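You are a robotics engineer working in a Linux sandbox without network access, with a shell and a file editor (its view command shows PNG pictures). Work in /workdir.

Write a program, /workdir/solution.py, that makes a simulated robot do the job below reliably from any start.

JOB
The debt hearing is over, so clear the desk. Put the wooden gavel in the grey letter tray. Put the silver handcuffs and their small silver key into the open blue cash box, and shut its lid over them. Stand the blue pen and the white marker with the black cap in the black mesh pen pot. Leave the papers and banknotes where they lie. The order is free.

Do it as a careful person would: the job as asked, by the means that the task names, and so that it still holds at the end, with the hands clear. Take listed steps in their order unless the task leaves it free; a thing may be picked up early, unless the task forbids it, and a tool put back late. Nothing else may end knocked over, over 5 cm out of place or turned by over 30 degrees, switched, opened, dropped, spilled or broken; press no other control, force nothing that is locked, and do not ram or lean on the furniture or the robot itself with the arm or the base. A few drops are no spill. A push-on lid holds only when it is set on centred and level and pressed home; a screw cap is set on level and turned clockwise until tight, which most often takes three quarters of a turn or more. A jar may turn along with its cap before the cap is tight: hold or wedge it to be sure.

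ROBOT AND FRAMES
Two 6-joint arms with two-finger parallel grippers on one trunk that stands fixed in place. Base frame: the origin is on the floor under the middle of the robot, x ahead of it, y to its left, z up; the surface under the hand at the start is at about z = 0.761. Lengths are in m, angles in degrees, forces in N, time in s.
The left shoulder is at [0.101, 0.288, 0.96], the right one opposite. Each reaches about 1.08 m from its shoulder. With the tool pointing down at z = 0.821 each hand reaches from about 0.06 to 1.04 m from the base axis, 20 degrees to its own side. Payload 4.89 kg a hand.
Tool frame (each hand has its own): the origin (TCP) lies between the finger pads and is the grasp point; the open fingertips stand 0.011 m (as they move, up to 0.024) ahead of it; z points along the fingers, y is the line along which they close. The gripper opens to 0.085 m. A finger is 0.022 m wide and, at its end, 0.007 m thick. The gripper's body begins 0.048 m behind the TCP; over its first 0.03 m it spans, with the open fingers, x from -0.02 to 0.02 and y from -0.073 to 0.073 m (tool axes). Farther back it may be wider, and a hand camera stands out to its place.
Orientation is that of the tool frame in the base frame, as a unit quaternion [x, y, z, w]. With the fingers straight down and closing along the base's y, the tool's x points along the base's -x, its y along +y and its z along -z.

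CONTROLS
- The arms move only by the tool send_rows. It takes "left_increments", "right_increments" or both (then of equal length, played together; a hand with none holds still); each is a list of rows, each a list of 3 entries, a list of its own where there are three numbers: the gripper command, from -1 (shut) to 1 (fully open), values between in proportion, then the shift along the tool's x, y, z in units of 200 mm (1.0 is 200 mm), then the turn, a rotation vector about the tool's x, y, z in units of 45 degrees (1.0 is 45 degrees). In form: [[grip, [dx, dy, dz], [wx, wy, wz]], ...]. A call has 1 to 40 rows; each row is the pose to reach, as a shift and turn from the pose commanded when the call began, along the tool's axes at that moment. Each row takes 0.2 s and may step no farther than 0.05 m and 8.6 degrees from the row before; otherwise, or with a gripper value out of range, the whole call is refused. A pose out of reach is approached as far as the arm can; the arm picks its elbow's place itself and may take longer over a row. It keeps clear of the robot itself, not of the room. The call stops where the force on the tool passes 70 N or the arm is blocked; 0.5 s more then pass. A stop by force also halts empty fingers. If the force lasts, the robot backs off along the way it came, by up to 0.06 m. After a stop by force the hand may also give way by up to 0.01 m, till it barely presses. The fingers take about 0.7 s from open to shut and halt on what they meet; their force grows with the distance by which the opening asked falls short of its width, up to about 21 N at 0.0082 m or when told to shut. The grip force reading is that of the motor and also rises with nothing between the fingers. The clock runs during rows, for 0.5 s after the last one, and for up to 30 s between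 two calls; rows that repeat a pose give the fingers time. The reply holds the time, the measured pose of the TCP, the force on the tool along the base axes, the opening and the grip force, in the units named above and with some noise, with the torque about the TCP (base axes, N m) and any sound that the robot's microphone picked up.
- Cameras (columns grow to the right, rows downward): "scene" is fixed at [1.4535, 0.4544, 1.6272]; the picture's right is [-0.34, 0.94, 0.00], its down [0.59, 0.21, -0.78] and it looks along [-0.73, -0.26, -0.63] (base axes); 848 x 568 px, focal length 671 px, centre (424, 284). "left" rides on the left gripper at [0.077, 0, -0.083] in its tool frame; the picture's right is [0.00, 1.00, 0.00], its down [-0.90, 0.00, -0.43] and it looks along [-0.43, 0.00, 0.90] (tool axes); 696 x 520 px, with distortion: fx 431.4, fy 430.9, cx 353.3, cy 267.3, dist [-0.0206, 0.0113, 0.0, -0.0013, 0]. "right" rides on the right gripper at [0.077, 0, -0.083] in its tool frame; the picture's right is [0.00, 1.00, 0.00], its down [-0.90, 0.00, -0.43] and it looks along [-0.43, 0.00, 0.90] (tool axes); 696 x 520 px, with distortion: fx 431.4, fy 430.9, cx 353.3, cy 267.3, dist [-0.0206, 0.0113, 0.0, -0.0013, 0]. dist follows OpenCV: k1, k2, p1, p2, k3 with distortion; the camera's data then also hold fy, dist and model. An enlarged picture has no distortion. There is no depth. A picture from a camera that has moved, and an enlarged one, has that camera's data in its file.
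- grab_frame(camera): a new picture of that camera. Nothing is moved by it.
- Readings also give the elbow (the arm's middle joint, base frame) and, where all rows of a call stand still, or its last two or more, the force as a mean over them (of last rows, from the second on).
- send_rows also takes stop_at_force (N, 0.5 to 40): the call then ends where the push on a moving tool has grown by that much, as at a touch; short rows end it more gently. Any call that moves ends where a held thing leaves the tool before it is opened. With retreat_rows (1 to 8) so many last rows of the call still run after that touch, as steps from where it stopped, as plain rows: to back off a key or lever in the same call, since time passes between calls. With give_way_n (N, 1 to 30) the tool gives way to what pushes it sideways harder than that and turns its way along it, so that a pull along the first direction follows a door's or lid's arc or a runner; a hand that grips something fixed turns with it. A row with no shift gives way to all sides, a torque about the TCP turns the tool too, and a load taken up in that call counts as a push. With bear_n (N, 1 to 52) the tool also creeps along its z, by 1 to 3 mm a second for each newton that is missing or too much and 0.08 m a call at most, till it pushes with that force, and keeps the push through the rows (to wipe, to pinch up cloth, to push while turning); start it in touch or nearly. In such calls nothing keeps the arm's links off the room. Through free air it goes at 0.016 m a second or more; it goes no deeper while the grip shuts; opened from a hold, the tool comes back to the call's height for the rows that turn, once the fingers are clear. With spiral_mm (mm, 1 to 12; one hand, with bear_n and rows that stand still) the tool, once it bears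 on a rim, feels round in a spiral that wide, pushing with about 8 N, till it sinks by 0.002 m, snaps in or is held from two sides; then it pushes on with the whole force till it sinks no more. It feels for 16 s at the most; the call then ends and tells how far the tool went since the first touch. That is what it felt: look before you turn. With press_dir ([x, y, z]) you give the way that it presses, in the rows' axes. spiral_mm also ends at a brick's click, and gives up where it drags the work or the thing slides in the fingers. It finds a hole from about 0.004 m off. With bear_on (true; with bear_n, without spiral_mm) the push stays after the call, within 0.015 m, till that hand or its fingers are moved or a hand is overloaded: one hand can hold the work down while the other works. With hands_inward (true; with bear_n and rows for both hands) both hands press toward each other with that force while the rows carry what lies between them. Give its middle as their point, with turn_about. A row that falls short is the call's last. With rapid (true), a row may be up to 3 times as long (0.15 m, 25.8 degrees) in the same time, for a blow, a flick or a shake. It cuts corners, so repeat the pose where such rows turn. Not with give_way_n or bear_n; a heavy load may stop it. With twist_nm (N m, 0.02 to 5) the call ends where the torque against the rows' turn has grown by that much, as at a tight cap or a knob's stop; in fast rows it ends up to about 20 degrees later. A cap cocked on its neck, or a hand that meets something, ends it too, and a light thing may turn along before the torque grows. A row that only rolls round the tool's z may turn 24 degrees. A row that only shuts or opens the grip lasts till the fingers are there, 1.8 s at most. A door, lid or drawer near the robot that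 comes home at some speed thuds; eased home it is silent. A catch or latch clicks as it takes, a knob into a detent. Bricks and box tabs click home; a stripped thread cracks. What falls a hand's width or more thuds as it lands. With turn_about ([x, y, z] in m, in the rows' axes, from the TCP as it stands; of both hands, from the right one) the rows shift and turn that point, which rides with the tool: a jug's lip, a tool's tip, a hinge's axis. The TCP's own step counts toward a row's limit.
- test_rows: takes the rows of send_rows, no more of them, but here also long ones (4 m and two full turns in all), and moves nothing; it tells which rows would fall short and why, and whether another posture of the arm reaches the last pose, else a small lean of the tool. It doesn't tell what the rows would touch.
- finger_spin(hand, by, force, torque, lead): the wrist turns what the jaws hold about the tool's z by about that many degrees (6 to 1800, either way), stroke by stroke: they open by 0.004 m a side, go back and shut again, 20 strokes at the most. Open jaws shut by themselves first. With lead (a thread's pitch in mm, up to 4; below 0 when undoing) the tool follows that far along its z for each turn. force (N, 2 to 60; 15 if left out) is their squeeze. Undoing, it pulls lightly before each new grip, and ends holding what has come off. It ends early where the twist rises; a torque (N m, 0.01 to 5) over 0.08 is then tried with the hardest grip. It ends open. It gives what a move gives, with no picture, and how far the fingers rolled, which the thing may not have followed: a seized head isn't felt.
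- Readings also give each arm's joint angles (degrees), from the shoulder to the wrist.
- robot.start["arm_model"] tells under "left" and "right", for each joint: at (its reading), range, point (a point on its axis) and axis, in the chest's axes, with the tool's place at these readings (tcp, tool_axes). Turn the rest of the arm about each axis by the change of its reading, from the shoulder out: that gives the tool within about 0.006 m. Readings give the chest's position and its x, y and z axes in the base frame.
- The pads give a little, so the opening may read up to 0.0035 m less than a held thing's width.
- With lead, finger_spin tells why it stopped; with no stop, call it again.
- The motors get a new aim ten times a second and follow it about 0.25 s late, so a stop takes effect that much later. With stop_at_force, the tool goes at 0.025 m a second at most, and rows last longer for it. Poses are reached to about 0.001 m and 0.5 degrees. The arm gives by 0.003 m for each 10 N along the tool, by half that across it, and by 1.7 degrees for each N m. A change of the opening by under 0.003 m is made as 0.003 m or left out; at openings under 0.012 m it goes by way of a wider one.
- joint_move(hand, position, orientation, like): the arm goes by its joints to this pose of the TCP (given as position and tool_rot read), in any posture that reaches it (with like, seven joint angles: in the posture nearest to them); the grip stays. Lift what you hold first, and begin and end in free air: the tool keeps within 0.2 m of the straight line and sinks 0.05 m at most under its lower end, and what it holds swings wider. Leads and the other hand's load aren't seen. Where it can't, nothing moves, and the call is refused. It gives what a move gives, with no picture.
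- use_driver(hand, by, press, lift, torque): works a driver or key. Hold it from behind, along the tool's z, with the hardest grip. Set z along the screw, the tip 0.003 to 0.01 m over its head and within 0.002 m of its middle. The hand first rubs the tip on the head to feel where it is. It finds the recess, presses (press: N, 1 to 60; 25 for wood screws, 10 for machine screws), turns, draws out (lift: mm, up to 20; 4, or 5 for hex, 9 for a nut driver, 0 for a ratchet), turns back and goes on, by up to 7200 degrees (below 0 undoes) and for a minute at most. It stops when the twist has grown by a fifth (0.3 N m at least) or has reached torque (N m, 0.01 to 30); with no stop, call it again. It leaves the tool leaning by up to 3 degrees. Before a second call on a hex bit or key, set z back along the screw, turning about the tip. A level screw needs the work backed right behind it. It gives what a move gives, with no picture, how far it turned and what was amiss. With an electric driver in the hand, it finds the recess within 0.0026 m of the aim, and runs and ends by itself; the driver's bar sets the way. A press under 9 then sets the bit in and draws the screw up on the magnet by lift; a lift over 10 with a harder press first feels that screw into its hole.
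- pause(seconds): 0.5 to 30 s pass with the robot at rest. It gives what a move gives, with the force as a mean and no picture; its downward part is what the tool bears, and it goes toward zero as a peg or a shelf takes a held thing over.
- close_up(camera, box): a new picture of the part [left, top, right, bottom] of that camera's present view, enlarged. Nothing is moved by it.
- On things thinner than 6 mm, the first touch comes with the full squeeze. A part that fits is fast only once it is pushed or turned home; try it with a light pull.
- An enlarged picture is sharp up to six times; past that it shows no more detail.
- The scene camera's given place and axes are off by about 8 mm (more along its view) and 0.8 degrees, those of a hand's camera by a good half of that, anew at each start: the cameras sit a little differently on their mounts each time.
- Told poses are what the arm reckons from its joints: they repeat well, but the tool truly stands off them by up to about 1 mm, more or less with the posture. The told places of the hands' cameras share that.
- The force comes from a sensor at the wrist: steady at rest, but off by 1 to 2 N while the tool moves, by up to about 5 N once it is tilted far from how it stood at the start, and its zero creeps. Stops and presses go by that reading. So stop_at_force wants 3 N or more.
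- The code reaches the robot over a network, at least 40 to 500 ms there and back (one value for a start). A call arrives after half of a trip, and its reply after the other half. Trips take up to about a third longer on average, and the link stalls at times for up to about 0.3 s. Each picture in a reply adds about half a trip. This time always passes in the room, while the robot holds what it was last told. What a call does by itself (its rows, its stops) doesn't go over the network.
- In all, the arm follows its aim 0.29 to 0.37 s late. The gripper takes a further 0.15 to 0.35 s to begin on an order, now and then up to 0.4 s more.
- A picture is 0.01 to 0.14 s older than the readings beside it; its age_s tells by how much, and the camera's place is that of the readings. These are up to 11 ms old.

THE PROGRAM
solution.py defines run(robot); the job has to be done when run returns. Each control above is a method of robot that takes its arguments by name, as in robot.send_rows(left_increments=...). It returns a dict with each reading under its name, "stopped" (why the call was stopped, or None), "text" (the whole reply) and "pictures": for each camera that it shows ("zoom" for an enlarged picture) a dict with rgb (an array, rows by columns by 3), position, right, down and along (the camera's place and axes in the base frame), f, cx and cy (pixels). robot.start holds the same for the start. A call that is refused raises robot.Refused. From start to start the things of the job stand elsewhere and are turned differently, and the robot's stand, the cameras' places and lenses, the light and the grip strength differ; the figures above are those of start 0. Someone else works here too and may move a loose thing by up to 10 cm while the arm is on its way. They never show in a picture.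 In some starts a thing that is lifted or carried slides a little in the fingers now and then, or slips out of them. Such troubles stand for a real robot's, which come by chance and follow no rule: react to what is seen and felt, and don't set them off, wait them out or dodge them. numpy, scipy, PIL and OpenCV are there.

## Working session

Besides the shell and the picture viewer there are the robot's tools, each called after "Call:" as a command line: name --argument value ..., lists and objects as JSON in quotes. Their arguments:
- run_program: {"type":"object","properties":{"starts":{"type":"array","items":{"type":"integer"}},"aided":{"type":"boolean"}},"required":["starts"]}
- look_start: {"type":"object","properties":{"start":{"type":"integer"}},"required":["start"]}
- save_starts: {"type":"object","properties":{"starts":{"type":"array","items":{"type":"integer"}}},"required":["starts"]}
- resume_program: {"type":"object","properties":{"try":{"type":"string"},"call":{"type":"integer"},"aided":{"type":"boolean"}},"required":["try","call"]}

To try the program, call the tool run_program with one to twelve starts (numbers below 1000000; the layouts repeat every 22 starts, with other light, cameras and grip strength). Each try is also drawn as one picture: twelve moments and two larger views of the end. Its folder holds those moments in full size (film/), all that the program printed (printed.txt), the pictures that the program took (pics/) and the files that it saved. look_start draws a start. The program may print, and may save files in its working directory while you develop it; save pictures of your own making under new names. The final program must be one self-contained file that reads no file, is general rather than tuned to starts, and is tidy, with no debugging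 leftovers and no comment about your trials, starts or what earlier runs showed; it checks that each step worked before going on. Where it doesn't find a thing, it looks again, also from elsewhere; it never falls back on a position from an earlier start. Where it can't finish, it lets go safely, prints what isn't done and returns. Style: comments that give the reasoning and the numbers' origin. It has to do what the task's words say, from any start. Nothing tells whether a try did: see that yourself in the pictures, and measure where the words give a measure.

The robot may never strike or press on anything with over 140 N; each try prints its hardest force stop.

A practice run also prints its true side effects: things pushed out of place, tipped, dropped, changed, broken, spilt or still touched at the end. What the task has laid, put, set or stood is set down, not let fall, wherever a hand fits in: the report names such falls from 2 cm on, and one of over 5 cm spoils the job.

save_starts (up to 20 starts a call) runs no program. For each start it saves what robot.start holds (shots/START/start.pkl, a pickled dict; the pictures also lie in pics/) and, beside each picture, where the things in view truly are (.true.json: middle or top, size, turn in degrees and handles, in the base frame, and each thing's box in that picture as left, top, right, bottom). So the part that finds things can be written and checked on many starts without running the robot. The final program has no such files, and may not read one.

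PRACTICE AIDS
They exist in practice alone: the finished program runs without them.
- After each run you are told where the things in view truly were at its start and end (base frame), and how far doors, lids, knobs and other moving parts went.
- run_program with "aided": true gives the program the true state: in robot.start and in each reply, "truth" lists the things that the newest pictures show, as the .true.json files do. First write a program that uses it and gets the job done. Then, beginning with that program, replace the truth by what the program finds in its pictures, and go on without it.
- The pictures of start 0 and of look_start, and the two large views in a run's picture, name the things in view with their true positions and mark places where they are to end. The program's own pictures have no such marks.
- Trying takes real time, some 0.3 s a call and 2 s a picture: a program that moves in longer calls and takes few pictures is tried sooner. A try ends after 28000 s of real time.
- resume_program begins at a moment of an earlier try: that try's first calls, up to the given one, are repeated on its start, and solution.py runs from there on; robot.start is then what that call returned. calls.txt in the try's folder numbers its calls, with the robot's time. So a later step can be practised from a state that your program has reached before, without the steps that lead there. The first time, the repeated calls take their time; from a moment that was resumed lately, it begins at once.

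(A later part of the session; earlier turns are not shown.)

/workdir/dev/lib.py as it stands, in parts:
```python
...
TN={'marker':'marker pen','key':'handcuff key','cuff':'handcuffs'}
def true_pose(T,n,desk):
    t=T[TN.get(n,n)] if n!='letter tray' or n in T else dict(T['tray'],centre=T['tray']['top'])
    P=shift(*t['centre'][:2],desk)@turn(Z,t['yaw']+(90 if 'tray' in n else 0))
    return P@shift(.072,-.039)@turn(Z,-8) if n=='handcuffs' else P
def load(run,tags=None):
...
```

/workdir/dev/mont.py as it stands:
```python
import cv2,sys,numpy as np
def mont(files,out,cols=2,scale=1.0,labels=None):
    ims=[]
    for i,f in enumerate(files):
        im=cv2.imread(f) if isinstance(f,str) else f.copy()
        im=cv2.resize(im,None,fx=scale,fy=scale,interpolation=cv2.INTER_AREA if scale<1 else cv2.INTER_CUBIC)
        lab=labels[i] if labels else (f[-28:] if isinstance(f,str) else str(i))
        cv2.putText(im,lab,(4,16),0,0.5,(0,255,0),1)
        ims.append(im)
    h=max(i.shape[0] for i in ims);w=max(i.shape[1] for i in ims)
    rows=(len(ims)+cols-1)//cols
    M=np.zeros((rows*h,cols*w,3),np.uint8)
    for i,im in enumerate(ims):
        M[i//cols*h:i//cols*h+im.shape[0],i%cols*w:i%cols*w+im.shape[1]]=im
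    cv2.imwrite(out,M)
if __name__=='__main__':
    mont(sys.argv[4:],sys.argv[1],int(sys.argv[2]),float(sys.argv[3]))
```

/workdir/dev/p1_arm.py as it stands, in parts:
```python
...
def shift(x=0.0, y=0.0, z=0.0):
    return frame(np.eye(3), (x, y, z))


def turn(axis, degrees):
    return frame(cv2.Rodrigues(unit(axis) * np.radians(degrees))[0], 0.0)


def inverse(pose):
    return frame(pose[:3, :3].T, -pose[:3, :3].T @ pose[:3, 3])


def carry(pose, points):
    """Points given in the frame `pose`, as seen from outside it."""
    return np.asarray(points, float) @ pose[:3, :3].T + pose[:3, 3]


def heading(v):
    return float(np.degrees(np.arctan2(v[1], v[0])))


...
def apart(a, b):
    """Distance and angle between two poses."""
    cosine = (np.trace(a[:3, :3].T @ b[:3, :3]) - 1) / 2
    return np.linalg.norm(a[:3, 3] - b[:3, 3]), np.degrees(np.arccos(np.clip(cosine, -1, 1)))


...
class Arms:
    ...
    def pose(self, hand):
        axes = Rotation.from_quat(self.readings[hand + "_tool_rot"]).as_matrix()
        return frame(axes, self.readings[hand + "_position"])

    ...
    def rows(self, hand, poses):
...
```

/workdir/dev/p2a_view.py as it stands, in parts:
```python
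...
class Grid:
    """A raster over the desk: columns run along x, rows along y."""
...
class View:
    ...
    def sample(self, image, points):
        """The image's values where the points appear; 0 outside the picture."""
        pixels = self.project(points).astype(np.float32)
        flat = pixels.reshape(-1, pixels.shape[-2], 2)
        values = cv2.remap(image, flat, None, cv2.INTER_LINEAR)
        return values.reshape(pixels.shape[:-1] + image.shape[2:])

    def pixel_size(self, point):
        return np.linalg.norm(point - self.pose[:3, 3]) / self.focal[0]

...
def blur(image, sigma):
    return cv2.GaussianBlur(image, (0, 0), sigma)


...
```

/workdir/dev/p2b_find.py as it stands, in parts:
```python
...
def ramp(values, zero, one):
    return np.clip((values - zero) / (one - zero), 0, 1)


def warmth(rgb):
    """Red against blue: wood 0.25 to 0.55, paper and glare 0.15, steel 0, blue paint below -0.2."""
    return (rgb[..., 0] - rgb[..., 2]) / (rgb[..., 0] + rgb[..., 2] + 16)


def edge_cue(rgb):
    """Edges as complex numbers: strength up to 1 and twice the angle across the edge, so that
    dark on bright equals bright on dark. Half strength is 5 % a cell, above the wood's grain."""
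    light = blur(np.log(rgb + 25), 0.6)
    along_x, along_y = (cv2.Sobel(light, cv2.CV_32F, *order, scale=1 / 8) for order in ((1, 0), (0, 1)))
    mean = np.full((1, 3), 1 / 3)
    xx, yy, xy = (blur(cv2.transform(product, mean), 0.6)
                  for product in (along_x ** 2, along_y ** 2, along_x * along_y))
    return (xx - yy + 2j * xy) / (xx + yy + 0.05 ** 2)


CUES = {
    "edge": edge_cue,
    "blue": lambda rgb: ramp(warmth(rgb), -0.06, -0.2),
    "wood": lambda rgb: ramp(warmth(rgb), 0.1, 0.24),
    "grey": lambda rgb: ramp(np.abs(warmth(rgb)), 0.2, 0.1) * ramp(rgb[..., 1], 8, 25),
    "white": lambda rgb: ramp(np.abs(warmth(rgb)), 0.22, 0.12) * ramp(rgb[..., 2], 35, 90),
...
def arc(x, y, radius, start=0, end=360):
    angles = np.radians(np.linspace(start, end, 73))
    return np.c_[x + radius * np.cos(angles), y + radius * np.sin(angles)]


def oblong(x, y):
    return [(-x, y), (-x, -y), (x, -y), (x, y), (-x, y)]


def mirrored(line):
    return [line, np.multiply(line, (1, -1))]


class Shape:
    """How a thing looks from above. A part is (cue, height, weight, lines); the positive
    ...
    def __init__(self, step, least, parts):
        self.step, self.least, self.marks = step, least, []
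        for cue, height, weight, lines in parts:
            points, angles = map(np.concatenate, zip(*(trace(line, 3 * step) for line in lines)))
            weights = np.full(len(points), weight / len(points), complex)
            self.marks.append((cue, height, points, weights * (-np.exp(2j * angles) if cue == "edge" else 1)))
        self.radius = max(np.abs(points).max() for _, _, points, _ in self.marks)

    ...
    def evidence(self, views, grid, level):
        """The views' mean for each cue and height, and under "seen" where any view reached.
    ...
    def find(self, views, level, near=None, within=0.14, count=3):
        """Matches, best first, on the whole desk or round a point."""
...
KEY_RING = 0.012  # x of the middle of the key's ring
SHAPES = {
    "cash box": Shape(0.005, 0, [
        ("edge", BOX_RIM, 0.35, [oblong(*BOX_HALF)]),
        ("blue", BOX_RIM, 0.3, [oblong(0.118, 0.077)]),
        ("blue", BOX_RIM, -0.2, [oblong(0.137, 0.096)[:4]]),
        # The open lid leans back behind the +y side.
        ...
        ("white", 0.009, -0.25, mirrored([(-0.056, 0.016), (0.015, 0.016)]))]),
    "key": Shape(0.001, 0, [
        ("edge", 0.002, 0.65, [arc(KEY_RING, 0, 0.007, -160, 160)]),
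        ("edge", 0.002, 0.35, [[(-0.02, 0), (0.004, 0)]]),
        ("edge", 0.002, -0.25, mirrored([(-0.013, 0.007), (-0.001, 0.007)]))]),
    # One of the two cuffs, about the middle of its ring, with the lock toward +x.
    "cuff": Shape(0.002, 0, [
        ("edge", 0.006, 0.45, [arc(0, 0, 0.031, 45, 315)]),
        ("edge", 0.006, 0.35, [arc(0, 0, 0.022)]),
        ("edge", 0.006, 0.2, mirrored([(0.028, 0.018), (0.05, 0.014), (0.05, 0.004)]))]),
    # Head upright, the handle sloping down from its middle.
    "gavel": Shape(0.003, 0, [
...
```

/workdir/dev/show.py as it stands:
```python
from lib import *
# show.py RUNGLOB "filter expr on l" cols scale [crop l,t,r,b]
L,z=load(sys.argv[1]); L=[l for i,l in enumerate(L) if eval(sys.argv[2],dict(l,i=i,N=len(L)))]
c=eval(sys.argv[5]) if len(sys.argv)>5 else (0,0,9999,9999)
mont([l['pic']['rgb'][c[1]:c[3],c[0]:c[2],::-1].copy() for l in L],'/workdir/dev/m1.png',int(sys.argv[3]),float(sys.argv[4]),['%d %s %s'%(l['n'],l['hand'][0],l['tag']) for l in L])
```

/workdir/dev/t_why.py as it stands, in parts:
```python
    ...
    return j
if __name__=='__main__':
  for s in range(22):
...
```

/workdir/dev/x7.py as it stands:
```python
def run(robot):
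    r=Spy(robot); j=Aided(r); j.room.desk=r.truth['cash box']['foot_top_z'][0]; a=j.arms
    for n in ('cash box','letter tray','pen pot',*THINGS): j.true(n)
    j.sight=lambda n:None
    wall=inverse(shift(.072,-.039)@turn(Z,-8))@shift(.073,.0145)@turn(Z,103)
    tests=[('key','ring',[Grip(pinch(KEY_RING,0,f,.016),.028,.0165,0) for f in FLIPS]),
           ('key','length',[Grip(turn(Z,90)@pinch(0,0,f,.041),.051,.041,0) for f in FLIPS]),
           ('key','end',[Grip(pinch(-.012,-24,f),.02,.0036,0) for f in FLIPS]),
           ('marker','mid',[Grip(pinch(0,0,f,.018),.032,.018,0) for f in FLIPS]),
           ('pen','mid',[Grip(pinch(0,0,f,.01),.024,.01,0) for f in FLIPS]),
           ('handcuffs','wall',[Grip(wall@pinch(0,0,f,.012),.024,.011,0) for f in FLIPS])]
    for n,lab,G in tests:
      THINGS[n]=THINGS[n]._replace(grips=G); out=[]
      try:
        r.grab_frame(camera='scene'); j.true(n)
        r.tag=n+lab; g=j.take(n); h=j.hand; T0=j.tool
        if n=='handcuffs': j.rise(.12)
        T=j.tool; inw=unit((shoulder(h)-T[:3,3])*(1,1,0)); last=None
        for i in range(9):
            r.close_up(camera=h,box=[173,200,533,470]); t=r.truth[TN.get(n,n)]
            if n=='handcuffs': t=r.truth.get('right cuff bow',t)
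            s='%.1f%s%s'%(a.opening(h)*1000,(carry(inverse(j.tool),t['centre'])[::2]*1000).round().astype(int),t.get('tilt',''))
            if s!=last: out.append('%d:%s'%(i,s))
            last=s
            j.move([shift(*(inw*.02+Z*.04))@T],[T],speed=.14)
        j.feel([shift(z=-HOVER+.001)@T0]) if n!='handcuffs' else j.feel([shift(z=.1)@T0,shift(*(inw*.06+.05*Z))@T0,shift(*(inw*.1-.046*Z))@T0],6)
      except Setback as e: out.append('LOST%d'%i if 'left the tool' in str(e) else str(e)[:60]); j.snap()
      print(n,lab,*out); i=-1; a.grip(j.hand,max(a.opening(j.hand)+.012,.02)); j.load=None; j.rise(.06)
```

View /workdir/runs/014_start16/film.png

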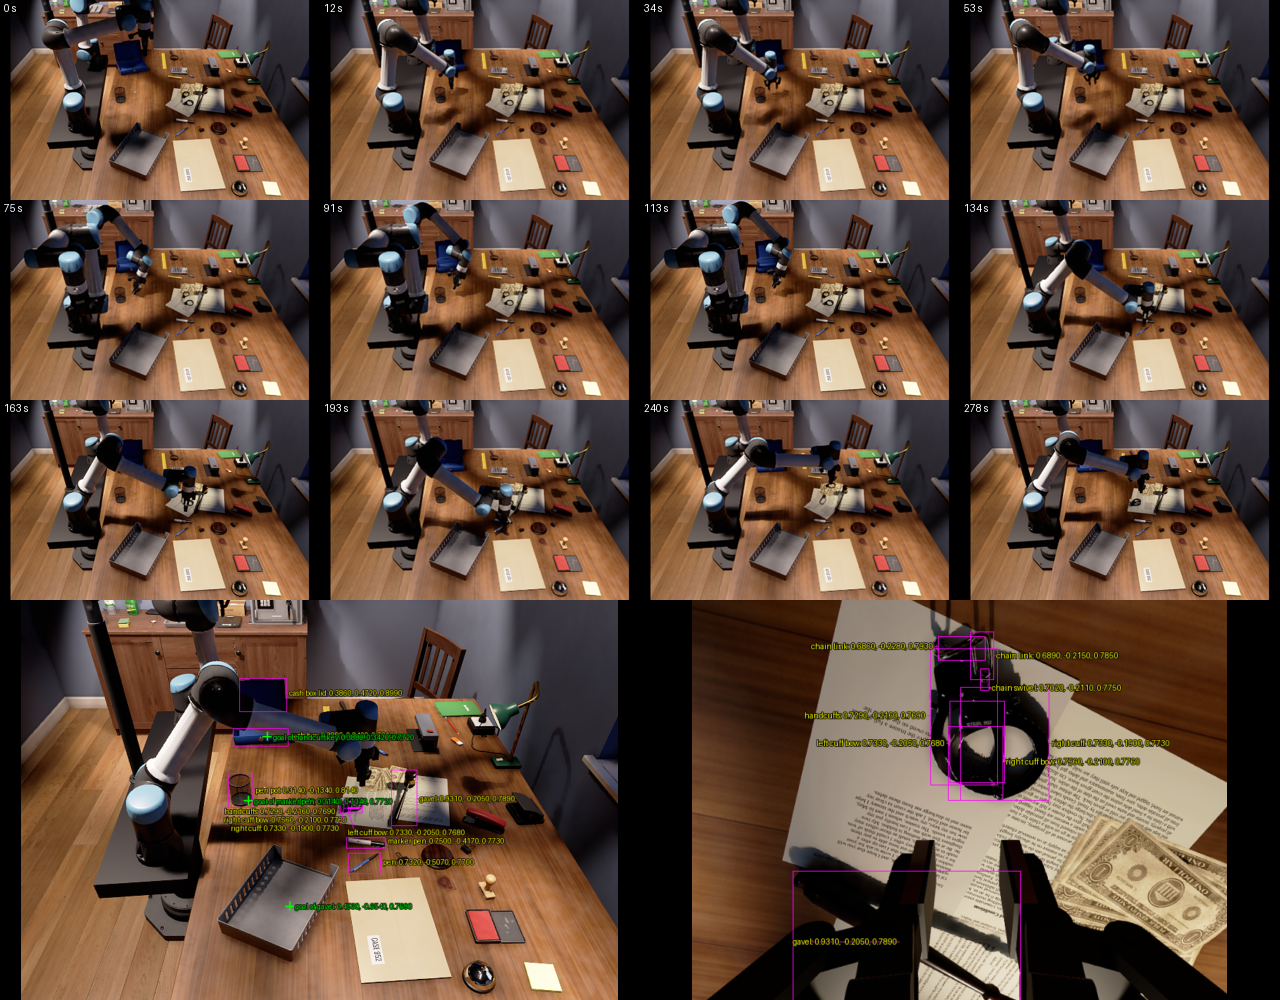

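```bash
cd /workdir/dev
grep "letter\|handcuffswall [lr]" ../runs/014_start115/trace.txt | grep -v "STOP" | cut -c1-130 | (head -12; echo ...; tail -8); grep -h "click\|LANDED lid" ../runs/012*/trace.txt | sed -e 's/stopped in row.*measured one/TOUCH/' | cut -c1-120 | head -24; python show.py 014_start115 "tag=='handcuffswall' and (i<N-8 or i==N-1)" 4 0.6
```

```text
111 handcuffswall r t166 [0.2229, -0.7816, 1.203] w 0.0201 F [0.2, 0.6, 0.1]   
112 handcuffswall l t168 [0.2214, 0.7795, 1.2001] w 0.0239 F [0.4, 0.0, -0.9]   
114 handcuffswall l t175 [0.8599, 0.0149, 0.8395] w 0.0239 F [-0.2, 0.4, -0.5]   
116 handcuffswall l t176 [0.8597, 0.015, 0.8298] w 0.0239 F [0.3, -0.2, 0.0]   
117 handcuffswall l t178 [0.8602, 0.0141, 0.7998] w 0.0239 F [0.6, 0.0, -0.3] 4.0  
118 handcuffswall l t180 [0.8602, 0.0141, 0.7941] w 0.0239 F [0.1, 0.3, 0.8] 4.0 stopped in row 7 (left hand): the force on the to
119 handcuffswall l t181 [0.8601, 0.0141, 0.795] w 0.0239 F [0.2, -0.1, -0.3]   
120 handcuffswall l t183 [0.8601, 0.014, 0.7951] w 0.0127 F [0.1, -0.2, 0.0]   
121 handcuffswall l t185 [0.8603, 0.0142, 0.8397] w 0.0127 F [0.5, 0.1, -1.9]   
122 handcuffswall l t188 [0.8423, 0.0241, 0.9594] w 0.0127 F [0.2, 0.5, -3.2]   
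124 handcuffswall l t190 [0.8425, 0.0236, 0.9596] w 0.0127 F [-0.2, 0.2, -2.2]   
126 handcuffswall l t193 [0.8422, 0.0242, 0.9593] w 0.0127 F [-0.1, 0.5, -2.4]   
...
137 lid l t200 [0.4507, 0.3207, 0.8611] w 0.0699 F [-0.3, 2.0, 0.1]   click
142 lid LANDED lid True -0.0005
144 lid LANDED lid True -0.0005
151 lid l t271 [0.407, 0.5456, 0.8767] w 0.0707 F [2.0, 1.5, -1.6]   click
156 lid LANDED lid True -0.0012
158 lid LANDED lid True -0.0012
157 lid l t258 [0.661, 0.303, 0.8708] w 0.0699 F [-2.3, -0.2, -0.6]   click
162 lid LANDED lid True 0.0005
164 lid LANDED lid True 0.0005
122 lid l t188 [0.6425, 0.3642, 0.8776] w 0.0707 F [-1.3, 1.9, -1.0]   click
127 lid LANDED lid True -0.0003
129 lid LANDED lid True -0.0003
147 lid l t226 [0.7336, 0.1759, 0.8557] w 0.0708 F [-0.3, -1.6, -0.9]   click
152 lid LANDED lid True -0.0003
154 lid LANDED lid True -0.0003
141 lid l t208 [0.549, 0.4778, 0.8663] w 0.0703 F [-0.3, -1.0, 0.2]   click
146 lid LANDED lid True 0.0004
148 lid LANDED lid True 0.0004
180 lid l t276 [0.3518, 0.3134, 0.8726] w 0.0706 F [-1.4, -1.9, 0.9]   click
185 lid LANDED lid True 0.0001
187 lid LANDED lid True 0.0001
```

View /workdir/runs/014_start115/film.png

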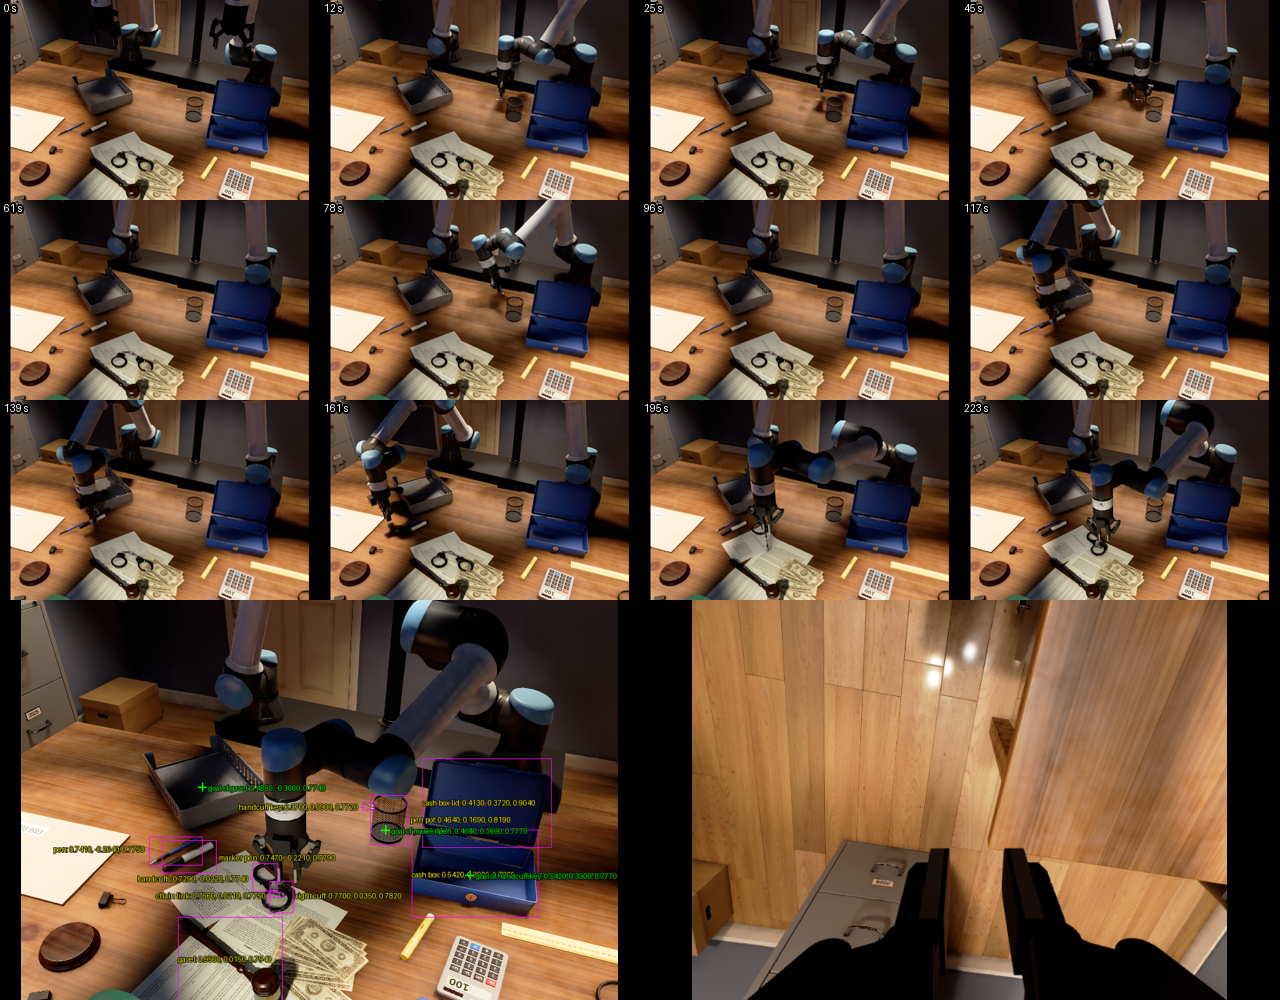

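```bash
cd /workdir/dev; cat > /tmp/a.py <<'E'
import sys; sys.path.insert(0,'/workdir/dev')
from lib import *
xs,ys=np.meshgrid(np.arange(-.06,.15,.000125),np.arange(.06,-.06,-.000125))
S=[]
for run in ('011_start1','011_start16','012_start110','012_start111','012_start115','012_start118','012_start112','012_start128','012_start123'):
    L,z=load(run,['take handcuffs'])
    T=L[0]['truth']; t=T['handcuffs']; P=shift(*t['centre'][:2],z)@turn(Z,t['yaw'])
    if 'right cuff bow' in T:
        q=carry(inverse(P),T['right cuff bow']['pivot']); P=P@turn(Z,heading(q)-heading((97,49)))
    for l in L[:2]:
        v=l['view']; pts=carry(P,np.dstack([xs,ys,0*xs+.005]))
        im=v.sample(v.rgb,pts).mean(2); ok=v.sample(v.clear,pts)>0
        S.append(np.where(ok,im/np.percentile(im[ok],80),np.nan).astype(np.float32))
im=np.nanmedian(S,0); im=cv2.cvtColor((np.clip(im,0,1)**.7*255).astype(np.uint8),cv2.COLOR_GRAY2BGR)
for x in range(-60,150,10):
    cv2.putText(im,str(x),((x+60)*8-8,12),0,.45,(0,0,255))
    for y in range(-60,61,10): cv2.drawMarker(im,((x+60)*8,(60-y)*8),(0,0,255),0,6)
for y in range(-60,61,10): cv2.putText(im,str(y),(2,(60-y)*8+4),0,.45,(0,0,255))
cv2.imwrite('/workdir/dev/m1.png',im); cv2.imwrite('/workdir/dev/cuffs_ortho.png',im)
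E
python /tmp/a.py
```

```text
(no output)
```

View /workdir/dev/m1.png

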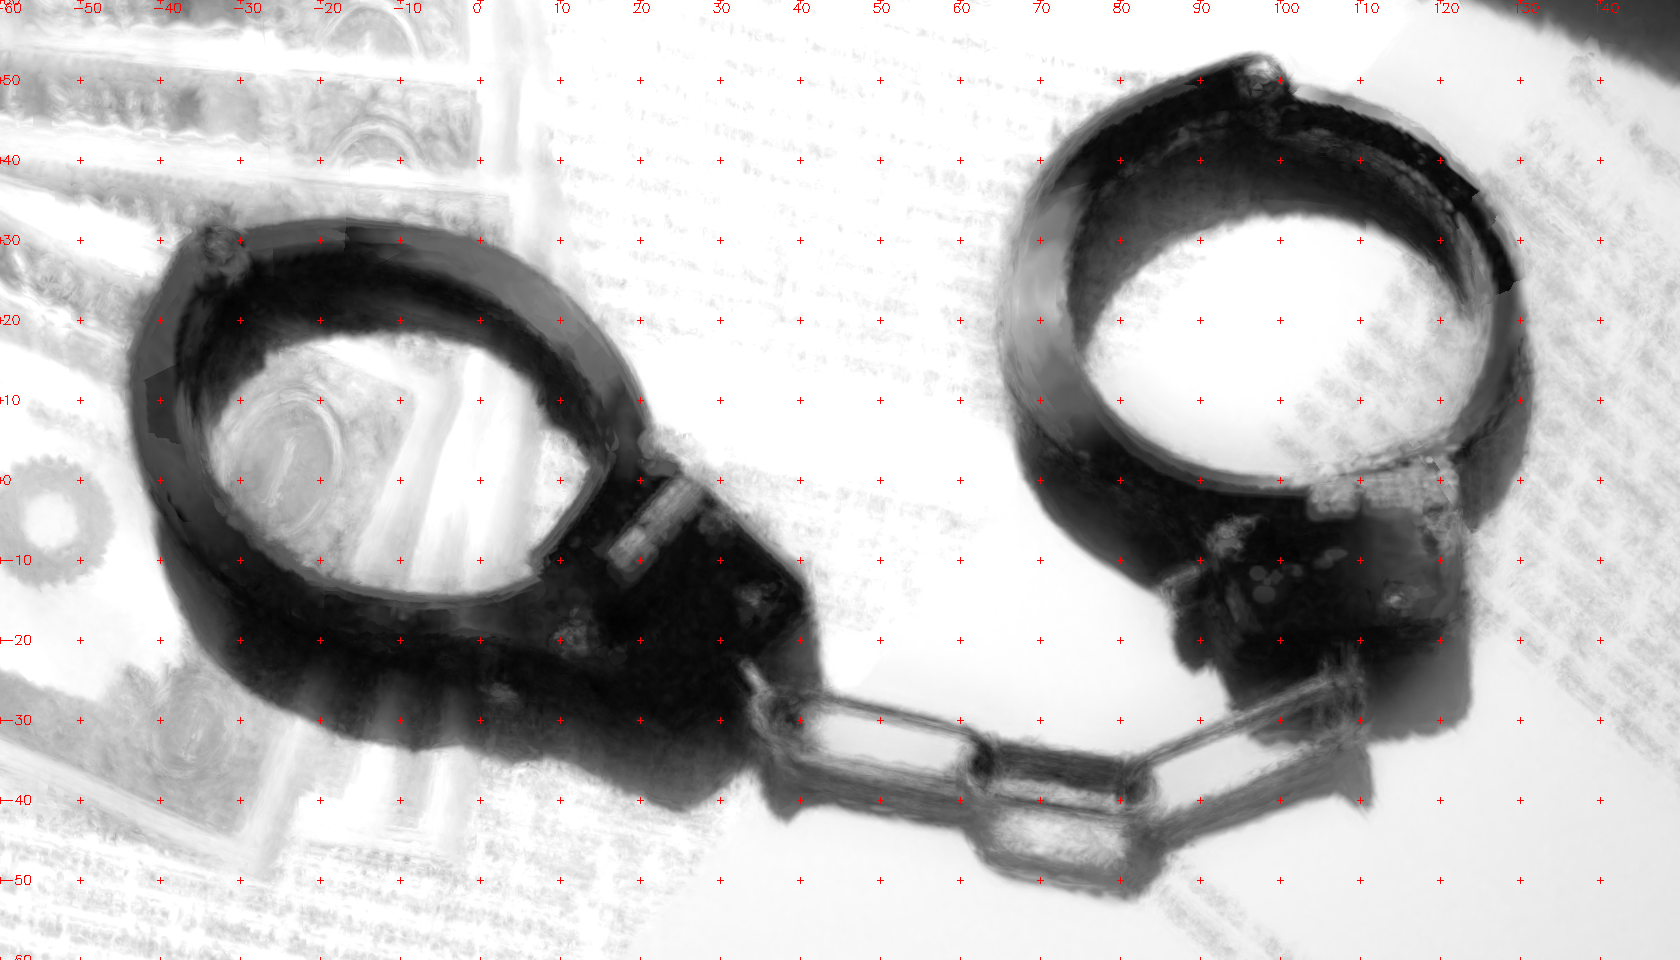

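```bash
cd /workdir/dev && cat > t_patch.py <<'E'
from lib import *
# t_patch.py name halfx halfy step height tags runs... : every view's patch round the true pose
n=sys.argv[1]; hx,hy,st,h=map(float,sys.argv[2:6]); tags=sys.argv[6].split(','); cols=int(sys.argv[7])
xs,ys=np.meshgrid(np.arange(-hx,hx,st),np.arange(hy,-hy,-st)); rows=[]
for run in sys.argv[8:]:
  for run in sorted(glob.glob('/workdir/runs/'+run)):
    L,z=load(run,tags); row=[]
    for l in L:
        if 'view' not in l or TN.get(n,n) not in l['now']: continue
        P=true_pose(l['truth'],n,z); v=l['view']; t=l['now'][TN.get(n,n)]
        if t['centre'][2]-z>.04: continue
        pts=carry(P,np.dstack([xs,ys,0*xs+(h or t['centre'][2]-z)]))
        if v.sample(v.clear,pts).mean()<.6: continue
        im=v.sample(v.rgb,pts)[:,:,::-1].copy(); cv2.putText(im,'%d %.1f'%(l['n'],v.pixel_size(P[:3,3])*1000),(2,10),0,.35,(0,255,0)); row.append(im)
    row=row[-cols:]; rows.append(np.hstack(row+[np.zeros((*xs.shape,3),np.uint8)]*(cols-len(row))))
cv2.imwrite('m1.png',np.vstack(rows))
E
python t_patch.py key .03 .018 .0004 0 "survey,take key,put key,check key" 12 "011*" "012*"
```

```text
(no output)
```

View /workdir/dev/m1.png

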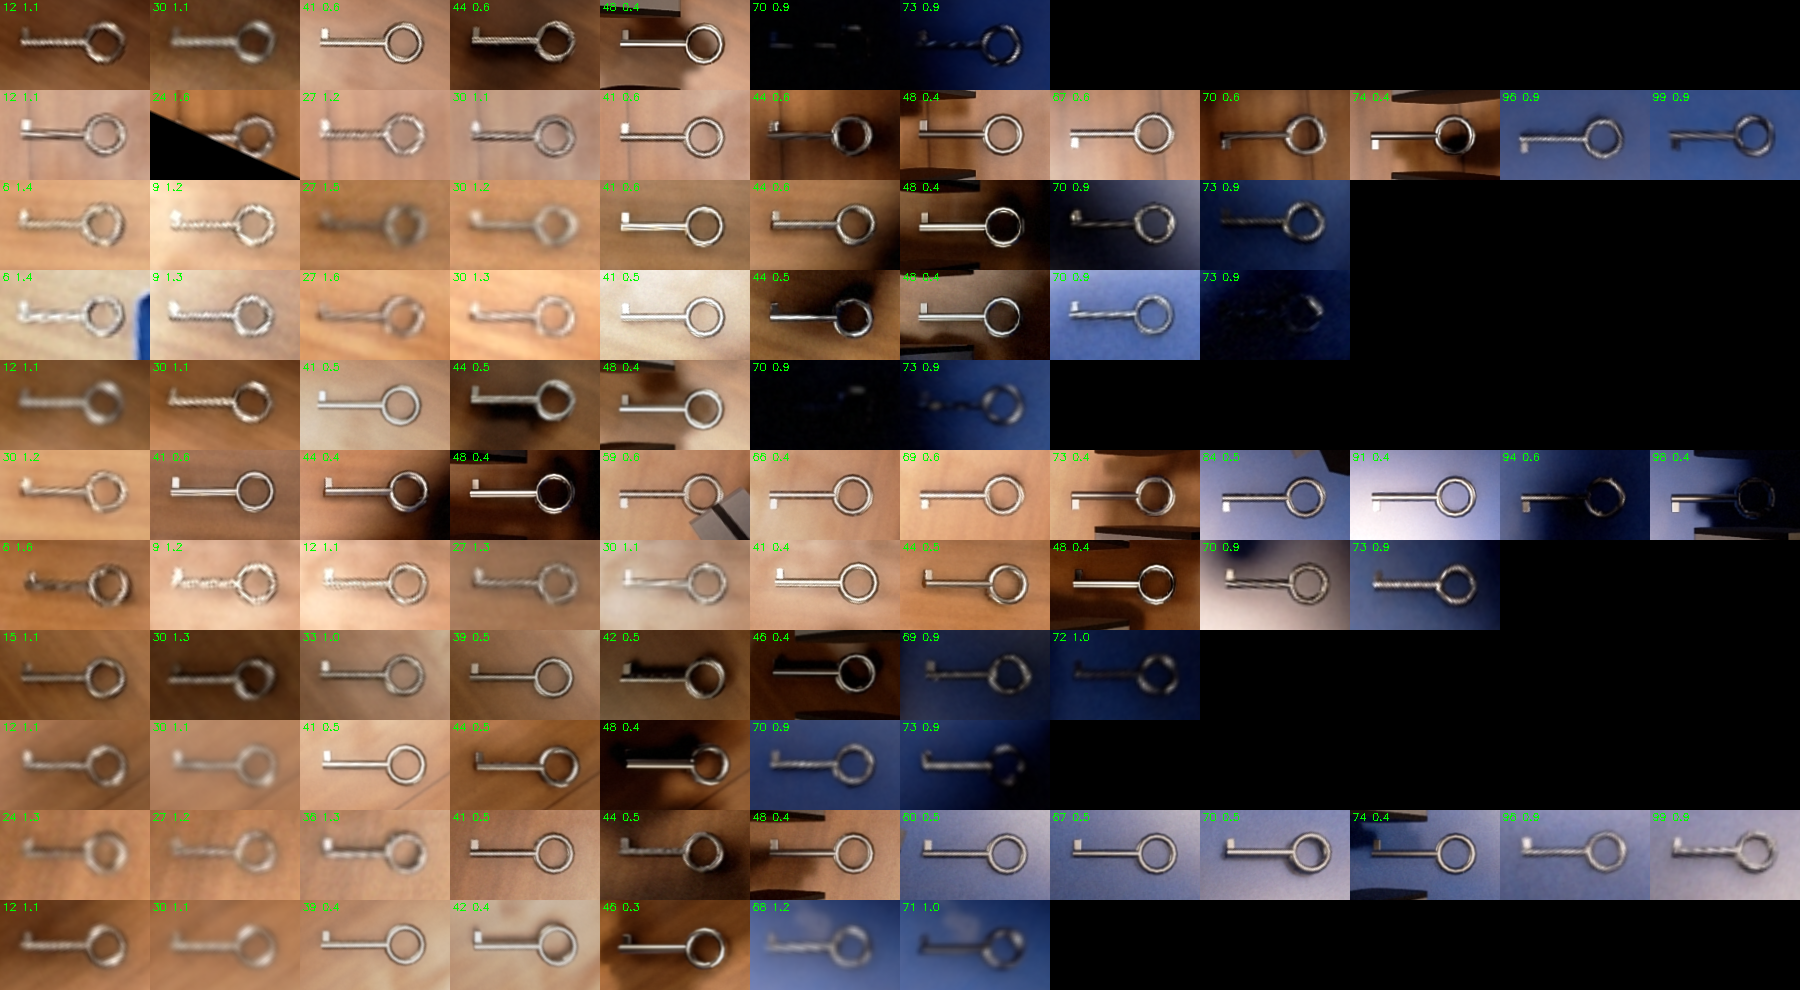

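```bash
cd /workdir/dev && cat > t_find.py <<'E'
from lib import *
from multiprocessing import Pool
cv2.setNumThreads(1)
# t_find.py names mode runs... ; mode: s survey, n near pairs + single views
def truths(T,n,z):
    if 'cuff' not in n: return [true_pose(T,n,z)]
    t=T['handcuffs']; P=shift(*t['centre'][:2],z)@turn(Z,t['yaw'])
    return [P@shift(.099,.021)@turn(Z,-79.4),P@shift(-.011,.006)@turn(Z,-36.1)][n.startswith('long'):2-n.startswith('round')]
def rate(n,V,T,z,near,count):
    Ps=truths(T,n,z); S=SHAPES[n]; S.least=0; t=T.get(TN.get(n,'handcuffs' if 'cuff' in n else n)); lev=z
    if near and n=='key': lev=t['centre'][2]-.002
    M=S.find(V,lev,Ps[0][:3,3] if near else None,count=count); good=[];bad=[]
    for m in M:
        P=min(Ps,key=lambda P:apart(P,m.pose)[0]); d=np.linalg.norm((P-m.pose)[:2,3]); a=apart(P,m.pose)[1]*(n!='pen pot')
        (good if d<.012 and a<25 else bad).append((m.score,d*1000,a,m.pose[:2,3].round(2)))
    return (' '.join('%.2f(%.1f,%.0f)'%g[:3] for g in good) or 'MISS')+'/'+('%.2f'%bad[0][0]+(str(bad[0][3])+('' if bad[0][1]>60 else '~') if not good or bad[0][0]>good[-1][0]-.1 else '') if bad else '-')
def one(run):
    out=[]; t=time.time()
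    if 's' in mode:
        L,z=load(run,['start','survey']); V=[l['view'] for l in L if 'view' in l]
        out+=[rate(n,V,L[-1]['truth'],z,False,6) for n in names]
    for n in names:
      if 'n' in mode:
        L,z=load(run,['take '+('handcuffs' if 'cuff' in n else n)]); L=[l for l in L if 'view' in l][:3]
        if len(L)==3: out+=['N',rate(n,[l['view'] for l in L[:2]],L[1]['truth'],z,True,4),'H',rate(n,[L[2]['view']],L[2]['truth'],z,True,4)]
    return run.split('/')[-1][2:].replace('_start','/')+' '+' '.join(out)+' %.0fs'%(time.time()-t)
if __name__=='__main__':
    names=sys.argv[1].split(','); mode=sys.argv[2]
    runs=[r for g in sys.argv[3:] or ['011*','012*'] for r in sorted(glob.glob('/workdir/runs/'+g))]
    with Pool(2) as p: print('\n'.join(p.map(one,runs,1)))
E
python - <<'E'
s=open('/workdir/dev/p2b_find.py').read()
s=s.replace('''def edge_cue(rgb):
    """Edges as complex numbers: strength up to 1 and twice the angle across the edge, so that
    dark on bright equals bright on dark. Half strength is 5 % a cell, above the wood's grain."""''','''def edge_cue(rgb, half_strength):
    """Edges as complex numbers: strength up to 1 and twice the angle across the edge, so that
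    dark on bright equals bright on dark. `half_strength` is a change of brightness per cell."""''').replace("(xx + yy + 0.05 ** 2)","(xx + yy + half_strength ** 2)")
s=s.replace('''    "edge": edge_cue,
''','''    "edge": lambda rgb: edge_cue(rgb, 0.05),  # well above the wood's grain
    "faint edge": lambda rgb: edge_cue(rgb, 0.02),
''')
s=s.replace('cue == "edge"','"edge" in cue')
a=s.index('    "key": Shape'); b=s.index('    # One of the two cuffs')
s=s[:a]+'''    "key": Shape(0.001, 0, [
        ("faint edge", 0.002, 0.65, [arc(KEY_RING, 0, 0.0072, -160, 160)]),
        ("faint edge", 0.002, 0.35, mirrored([(-0.02, 0.001), (0.004, 0.001)])),
        ("faint edge", 0.002, -0.25, mirrored([(-0.013, 0.007), (-0.001, 0.007)])),
        ("faint edge", 0.002, -0.2, [[(-0.032, 0), (-0.023, 0)], [(0.023, 0), (0.032, 0)]]),
        ("faint edge", 0.002, -0.3, [arc(KEY_RING, 0, 0.013, -140, 140)])]),
'''+s[b:]
open('/workdir/dev/p2b_find.py','w').write(s)
E
time python t_find.py key sn
```

```text
1/1 MISS/0.40[ 1.2  -0.39] N 0.47(0.7,2)/0.37[0.59 0.  ]~ H 0.54(0.7,5)/0.53[0.57 0.  ]~ 16s
1/16 0.44(1.3,1)/0.39[ 1.12 -0.67] N 0.50(2.2,0)/0.37 H 0.53(0.6,0)/0.40 17s
1/2 MISS/0.41[0.81 0.52] N 0.49(0.2,6)/0.35 H 0.49(2.0,4)/0.48[0.34 0.25]~ 15s
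2/110 MISS/0.43[0.82 0.53] N 0.46(2.6,1)/0.39[0.37 0.28]~ H 0.57(2.5,1)/0.52[0.37 0.27]~ 16s
2/111 0.40(2.5,3)/0.37[ 0.94 -0.27] N 0.45(1.5,2)/0.37[0.57 0.  ]~ H 0.50(2.3,0)/0.55[0.58 0.02]~ 16s
2/112 MISS/0.35[ 1.14 -0.37] N 0.53(1.4,1)/0.41 H 0.52(0.7,0)/0.48[0.34 0.25]~ 17s
2/115 MISS/0.35[0.84 0.13] N 0.51(1.4,1)/0.37 H 0.49(2.3,1)/0.49[0.34 0.06]~ 18s
2/118 0.43(1.1,3)/0.38[ 1.18 -0.67] N 0.48(2.2,2)/0.35 H 0.61(1.1,5)/0.68[ 0.65 -0.13]~ 20s
2/123 MISS/0.42[ 1.18 -0.66] N 0.48(0.3,1)/0.33 H 0.52(2.4,3)/0.44[0.52 0.06]~ 18s
2/128 MISS/0.37[ 0.25 -0.54] N 0.55(0.6,0)/0.39 H 0.53(1.6,4)/0.39 19s
2/130 0.43(1.6,3)/0.37[0.84 0.15] N 0.51(0.2,1)/0.35 H 0.51(2.0,2)/0.43[0.53 0.07]~ 16s
real	1m40.048s
user	3m4.298s
sys	0m2.457s
```

```bash
cd /workdir/dev && cat > /tmp/a.py <<'E'
import sys; sys.path.insert(0,'/workdir/dev')
from lib import *
def wire(rgb):
    back=cv2.medianBlur(rgb.astype(np.uint8),11).astype(np.float32)
    w,b=warmth(blur(rgb,.6)),warmth(back)
    return ramp((b-w)*b/(b*b+.01),.05,.4)
def wire2(rgb):
    back=cv2.medianBlur(rgb.astype(np.uint8),11).astype(np.float32)
    d=np.abs(np.log((rgb+20)/(back+20))).max(2)
    return ramp(blur(d,.7),.04,.2)
CUES['wire']=wire; CUES['wire2']=wire2
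S=Shape(.001,0,[(c,.002,1,[oblong(.01,.01)]) for c in('wire','wire2','edge','faint edge')])
rows=[]
for run in ('011_start1','011_start16','011_start2','012_start110','012_start115','012_start128'):
  row=[]
  for tags,sl in ((['start','survey'],slice(0,99)),(['take key'],slice(0,2)),(['take key'],slice(2,3)),(['check key'],slice(0,2))):
    L,z=load(run,tags); L=[l for l in L if 'view' in l][sl]; c=np.array(L[-1]['truth']['handcuff key']['centre'])
    m=S.evidence([l['view'] for l in L],Grid(c-.0279,c+.028,.001),c[2]-.002)
    row+=[np.abs(m[k,.002]) for k in('wire','wire2','edge','faint edge')]
  rows.append(np.hstack(row))
cv2.imwrite('m1.png',cv2.resize(np.vstack(rows)*255,None,fx=2,fy=2))
E
python /tmp/a.py
```

```text
[ WARN:0@1.896] global loadsave.cpp:1063 imwrite_ Unsupported depth image for selected encoder is fallbacked to CV_8U.
```

View /workdir/dev/m1.png

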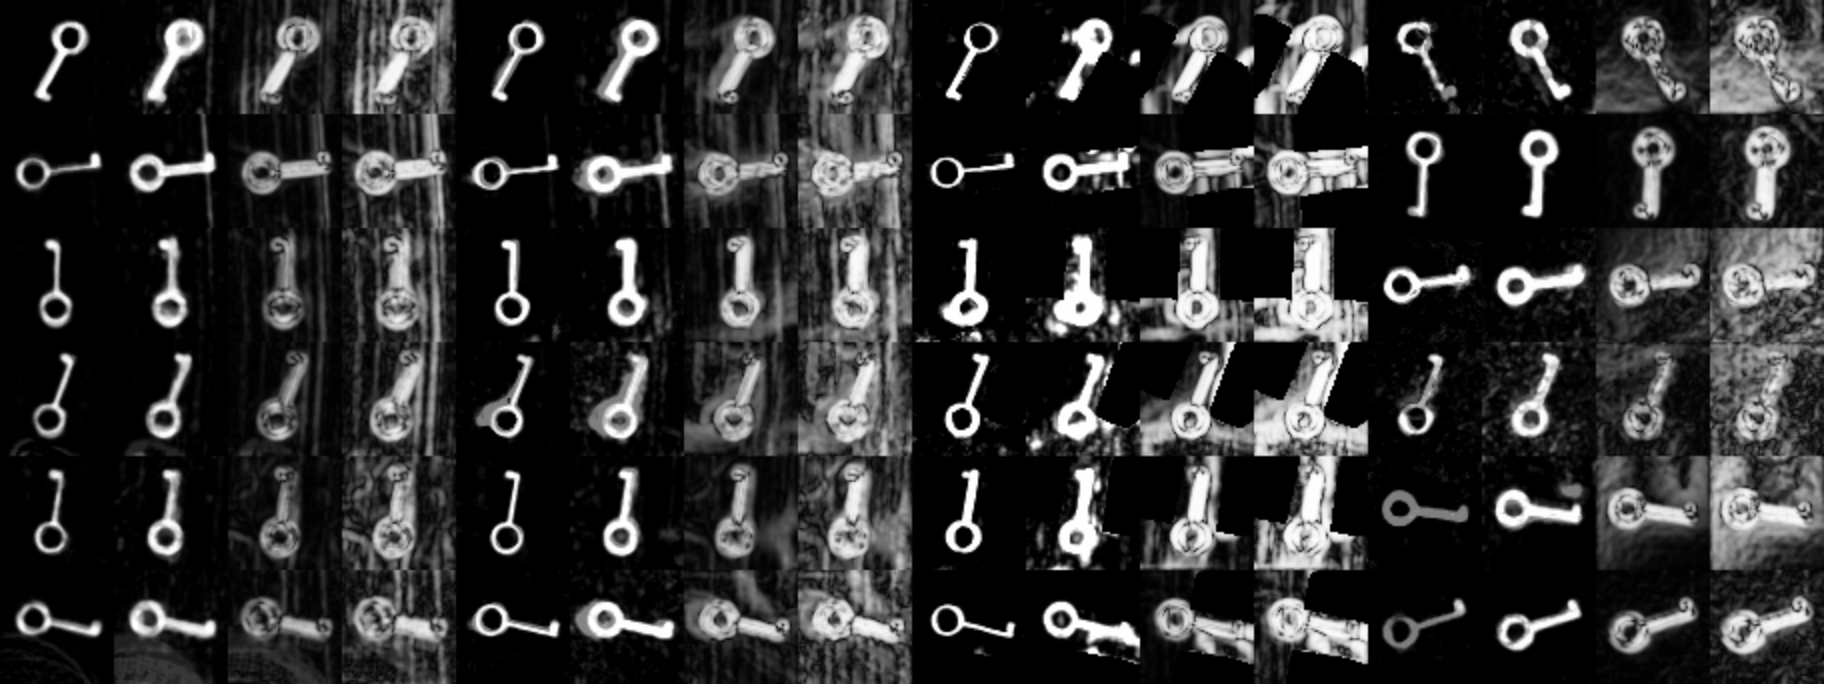

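```bash
cd /workdir/dev && python - <<'E'
s=open('/workdir/dev/p2b_find.py').read()
s=s.replace('''def edge_cue(rgb, half_strength):
    """Edges as complex numbers: strength up to 1 and twice the angle across the edge, so that
    dark on bright equals bright on dark. `half_strength` is a change of brightness per cell."""''','''def edge_cue(rgb):
    """Edges as complex numbers: strength up to 1 and twice the angle across the edge, so that
    dark on bright equals bright on dark. Half strength is 5 % a cell, above the wood's grain."""''').replace("(xx + yy + half_strength ** 2)","(xx + yy + 0.05 ** 2)")
s=s.replace('''CUES = {
    "edge": lambda rgb: edge_cue(rgb, 0.05),  # well above the wood's grain
    "faint edge": lambda rgb: edge_cue(rgb, 0.02),
''','''def wire_cue(rgb):
    """Thin bright steel: it has less colour than the wood or paint round it. On a ground
    without colour only its brightness sets it off."""
    ground = cv2.medianBlur(rgb.astype(np.uint8), 17).astype(np.float32)
    tint = warmth(ground)
    paler = ramp((tint - warmth(blur(rgb, 0.6))) * tint / (tint ** 2 + 0.01), 0.05, 0.4)
    unlike = ramp(blur(np.abs(np.log((rgb[..., 2] + 20) / (ground[..., 2] + 20))), 0.6), 0.05, 0.25)
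    return paler + (unlike - paler) * (0.2 + 0.8 * ramp(np.abs(tint), 0.12, 0.05))


CUES = {
    "edge": edge_cue,
    "wire": wire_cue,
''')
s=s.replace('"edge" in cue','cue == "edge"')
a=s.index('    "key": Shape'); b=s.index('    # Head upright')
s=s[:a]+'''    "key": Shape(0.001, 0, [
        ("wire", 0.002, 0.6, [arc(KEY_RING, 0, 0.0072)]),
        ("wire", 0.002, 0.4, [[(-0.02, 0), (0.004, 0)]]),
        ("wire", 0.002, -0.4, mirrored([(-0.015, 0.005), (0.002, 0.005)])),
        ("wire", 0.002, -0.15, [[(-0.03, 0), (-0.023, 0)]]),
        ("wire", 0.002, -0.25, [arc(KEY_RING, 0, 0.0025)]),
        ("wire", 0.002, -0.4, [arc(KEY_RING, 0, 0.012, -150, 150)])]),
    # Either cuff, roughly, about the middle of its ring, with the lock toward +x.
    "cuff": Shape(0.002, 0, [
        ("edge", 0.006, 0.45, [arc(0, 0, 0.031, 45, 315)]),
        ("edge", 0.006, 0.35, [arc(0, 0, 0.022)]),
        ("edge", 0.006, 0.2, mirrored([(0.028, 0.018), (0.05, 0.014), (0.05, 0.004)]))]),
'''+s[b:]
open('/workdir/dev/p2b_find.py','w').write(s)
E
python t_find.py key sn; python - <<'E'
import sys; sys.path.insert(0,'/workdir/dev')
from lib import *
R=dict(outer=[(95,-20),(90,-6),(80,-3),(72,3),(67,10),(65,19),(66,28),(70,37),(76,43.5),(85,49),(97,52),(102,48.5),(110,47),(119,42),(125,35),(129,27),(130.5,18),(129,9),(122.5,1),(122,-17),(95,-20)],
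inner=[(97,44),(86,42),(78,37),(74,30),(73,22),(75,13),(80,6),(88,1),(99,-1),(110,.5),(121,3.5),(125,12),(126,21),(123,30),(118,37),(110,42),(97,44)])
Lc=dict(outer=[(26,-29),(8,-20),(-6,-20.5),(-19,-19),(-30,-14.5),(-38,-7),(-42.5,3),(-43.5,14),(-41,24),(-35,31),(-18,32.5),(-5,31.5),(5,27.5),(13,20),(19,11),(22,4),(40,-13),(26,-29)],
inner=[(-33,25.5),(-38,17),(-37.5,7),(-33,-3),(-26,-10),(-16,-14),(-4,-15),(6,-12),(16,2.5),(12,10),(5,18),(-4,24),(-16,27),(-33,25.5)])
for P,D in((shift(99,21)@turn(Z,-79.4),R),(shift(-11,6)@turn(Z,-36.1),Lc)):
    for k,v in D.items(): print(k,[tuple(int(round(c)) for c in carry(inverse(P),(*p,0))[:2]) for p in v])
E
python t_patch.py marker .08 .02 .0007 0 "survey,take marker,put marker" 8 "011*" "012*"
```

```text
1/1 0.92(1.7,2)/0.52 N 0.98(1.3,0)/0.58 H 0.97(1.3,3)/0.80 3s
1/16 0.70(0.4,0)/0.56 N 0.93(0.9,0)/0.54 H 0.96(1.2,1)/0.58 4s
1/2 0.77(0.6,0)/0.47 N 0.99(0.4,1)/0.58 H 0.93(0.8,3)/0.61 3s
2/110 0.74(1.0,1)/0.44 N 0.93(1.0,0)/0.58 H 0.96(1.2,2)/0.63 4s
2/111 0.95(1.7,0)/0.55 N 0.82(1.8,1)/0.54 H 0.97(2.2,2)/0.56 4s
2/112 0.66(1.6,1)/0.44 N 0.95(1.6,1)/0.58 H 0.93(1.2,5)/0.63 4s
2/115 0.74(1.0,0)/0.45 N 0.95(1.3,1)/0.55 H 0.97(0.8,1)/0.57 3s
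2/118 0.83(0.8,1)/0.65 N 0.94(1.8,0)/0.56 H 0.88(2.1,3)/0.75 4s
2/123 0.84(0.5,0)/0.49 N 0.98(0.4,0)/0.59 H 0.79(1.5,1)/0.64 3s
2/128 0.78(1.0,0)/0.50 N 0.98(1.2,0)/0.59 H 0.98(1.4,0)/0.78 4s
2/130 0.88(0.5,1)/0.50 N 0.88(0.2,1)/0.50 H 0.96(2.0,2)/0.58 3s
outer [(40, -11), (25, -14), (20, -23), (13, -30), (5, -33), (-4, -34), (-13, -31), (-21, -26), (-26, -18), (-30, -9), (-31, 4), (-26, 8), (-24, 16), (-17, 24), (-9, 28), (0, 31), (9, 30), (17, 27), (24, 19), (42, 16), (40, -11)]
inner [(-23, 2), (-23, -9), (-20, -18), (-13, -23), (-6, -25), (3, -25), (11, -21), (18, -14), (22, -4), (22, 7), (21, 18), (14, 24), (5, 27), (-4, 25), (-12, 22), (-19, 15), (-23, 2)]
outer [(51, -6), (31, -10), (20, -18), (8, -25), (-3, -28), (-14, -26), (-24, -21), (-31, -13), (-35, -3), (-34, 6), (-21, 17), (-10, 24), (0, 27), (11, 25), (21, 22), (28, 18), (52, 15), (51, -6)]
inner [(-29, 3), (-28, -7), (-22, -15), (-12, -20), (-3, -22), (8, -19), (18, -13), (24, -5), (24, 13), (16, 17), (6, 19), (-5, 19), (-16, 14), (-29, 3)]
```

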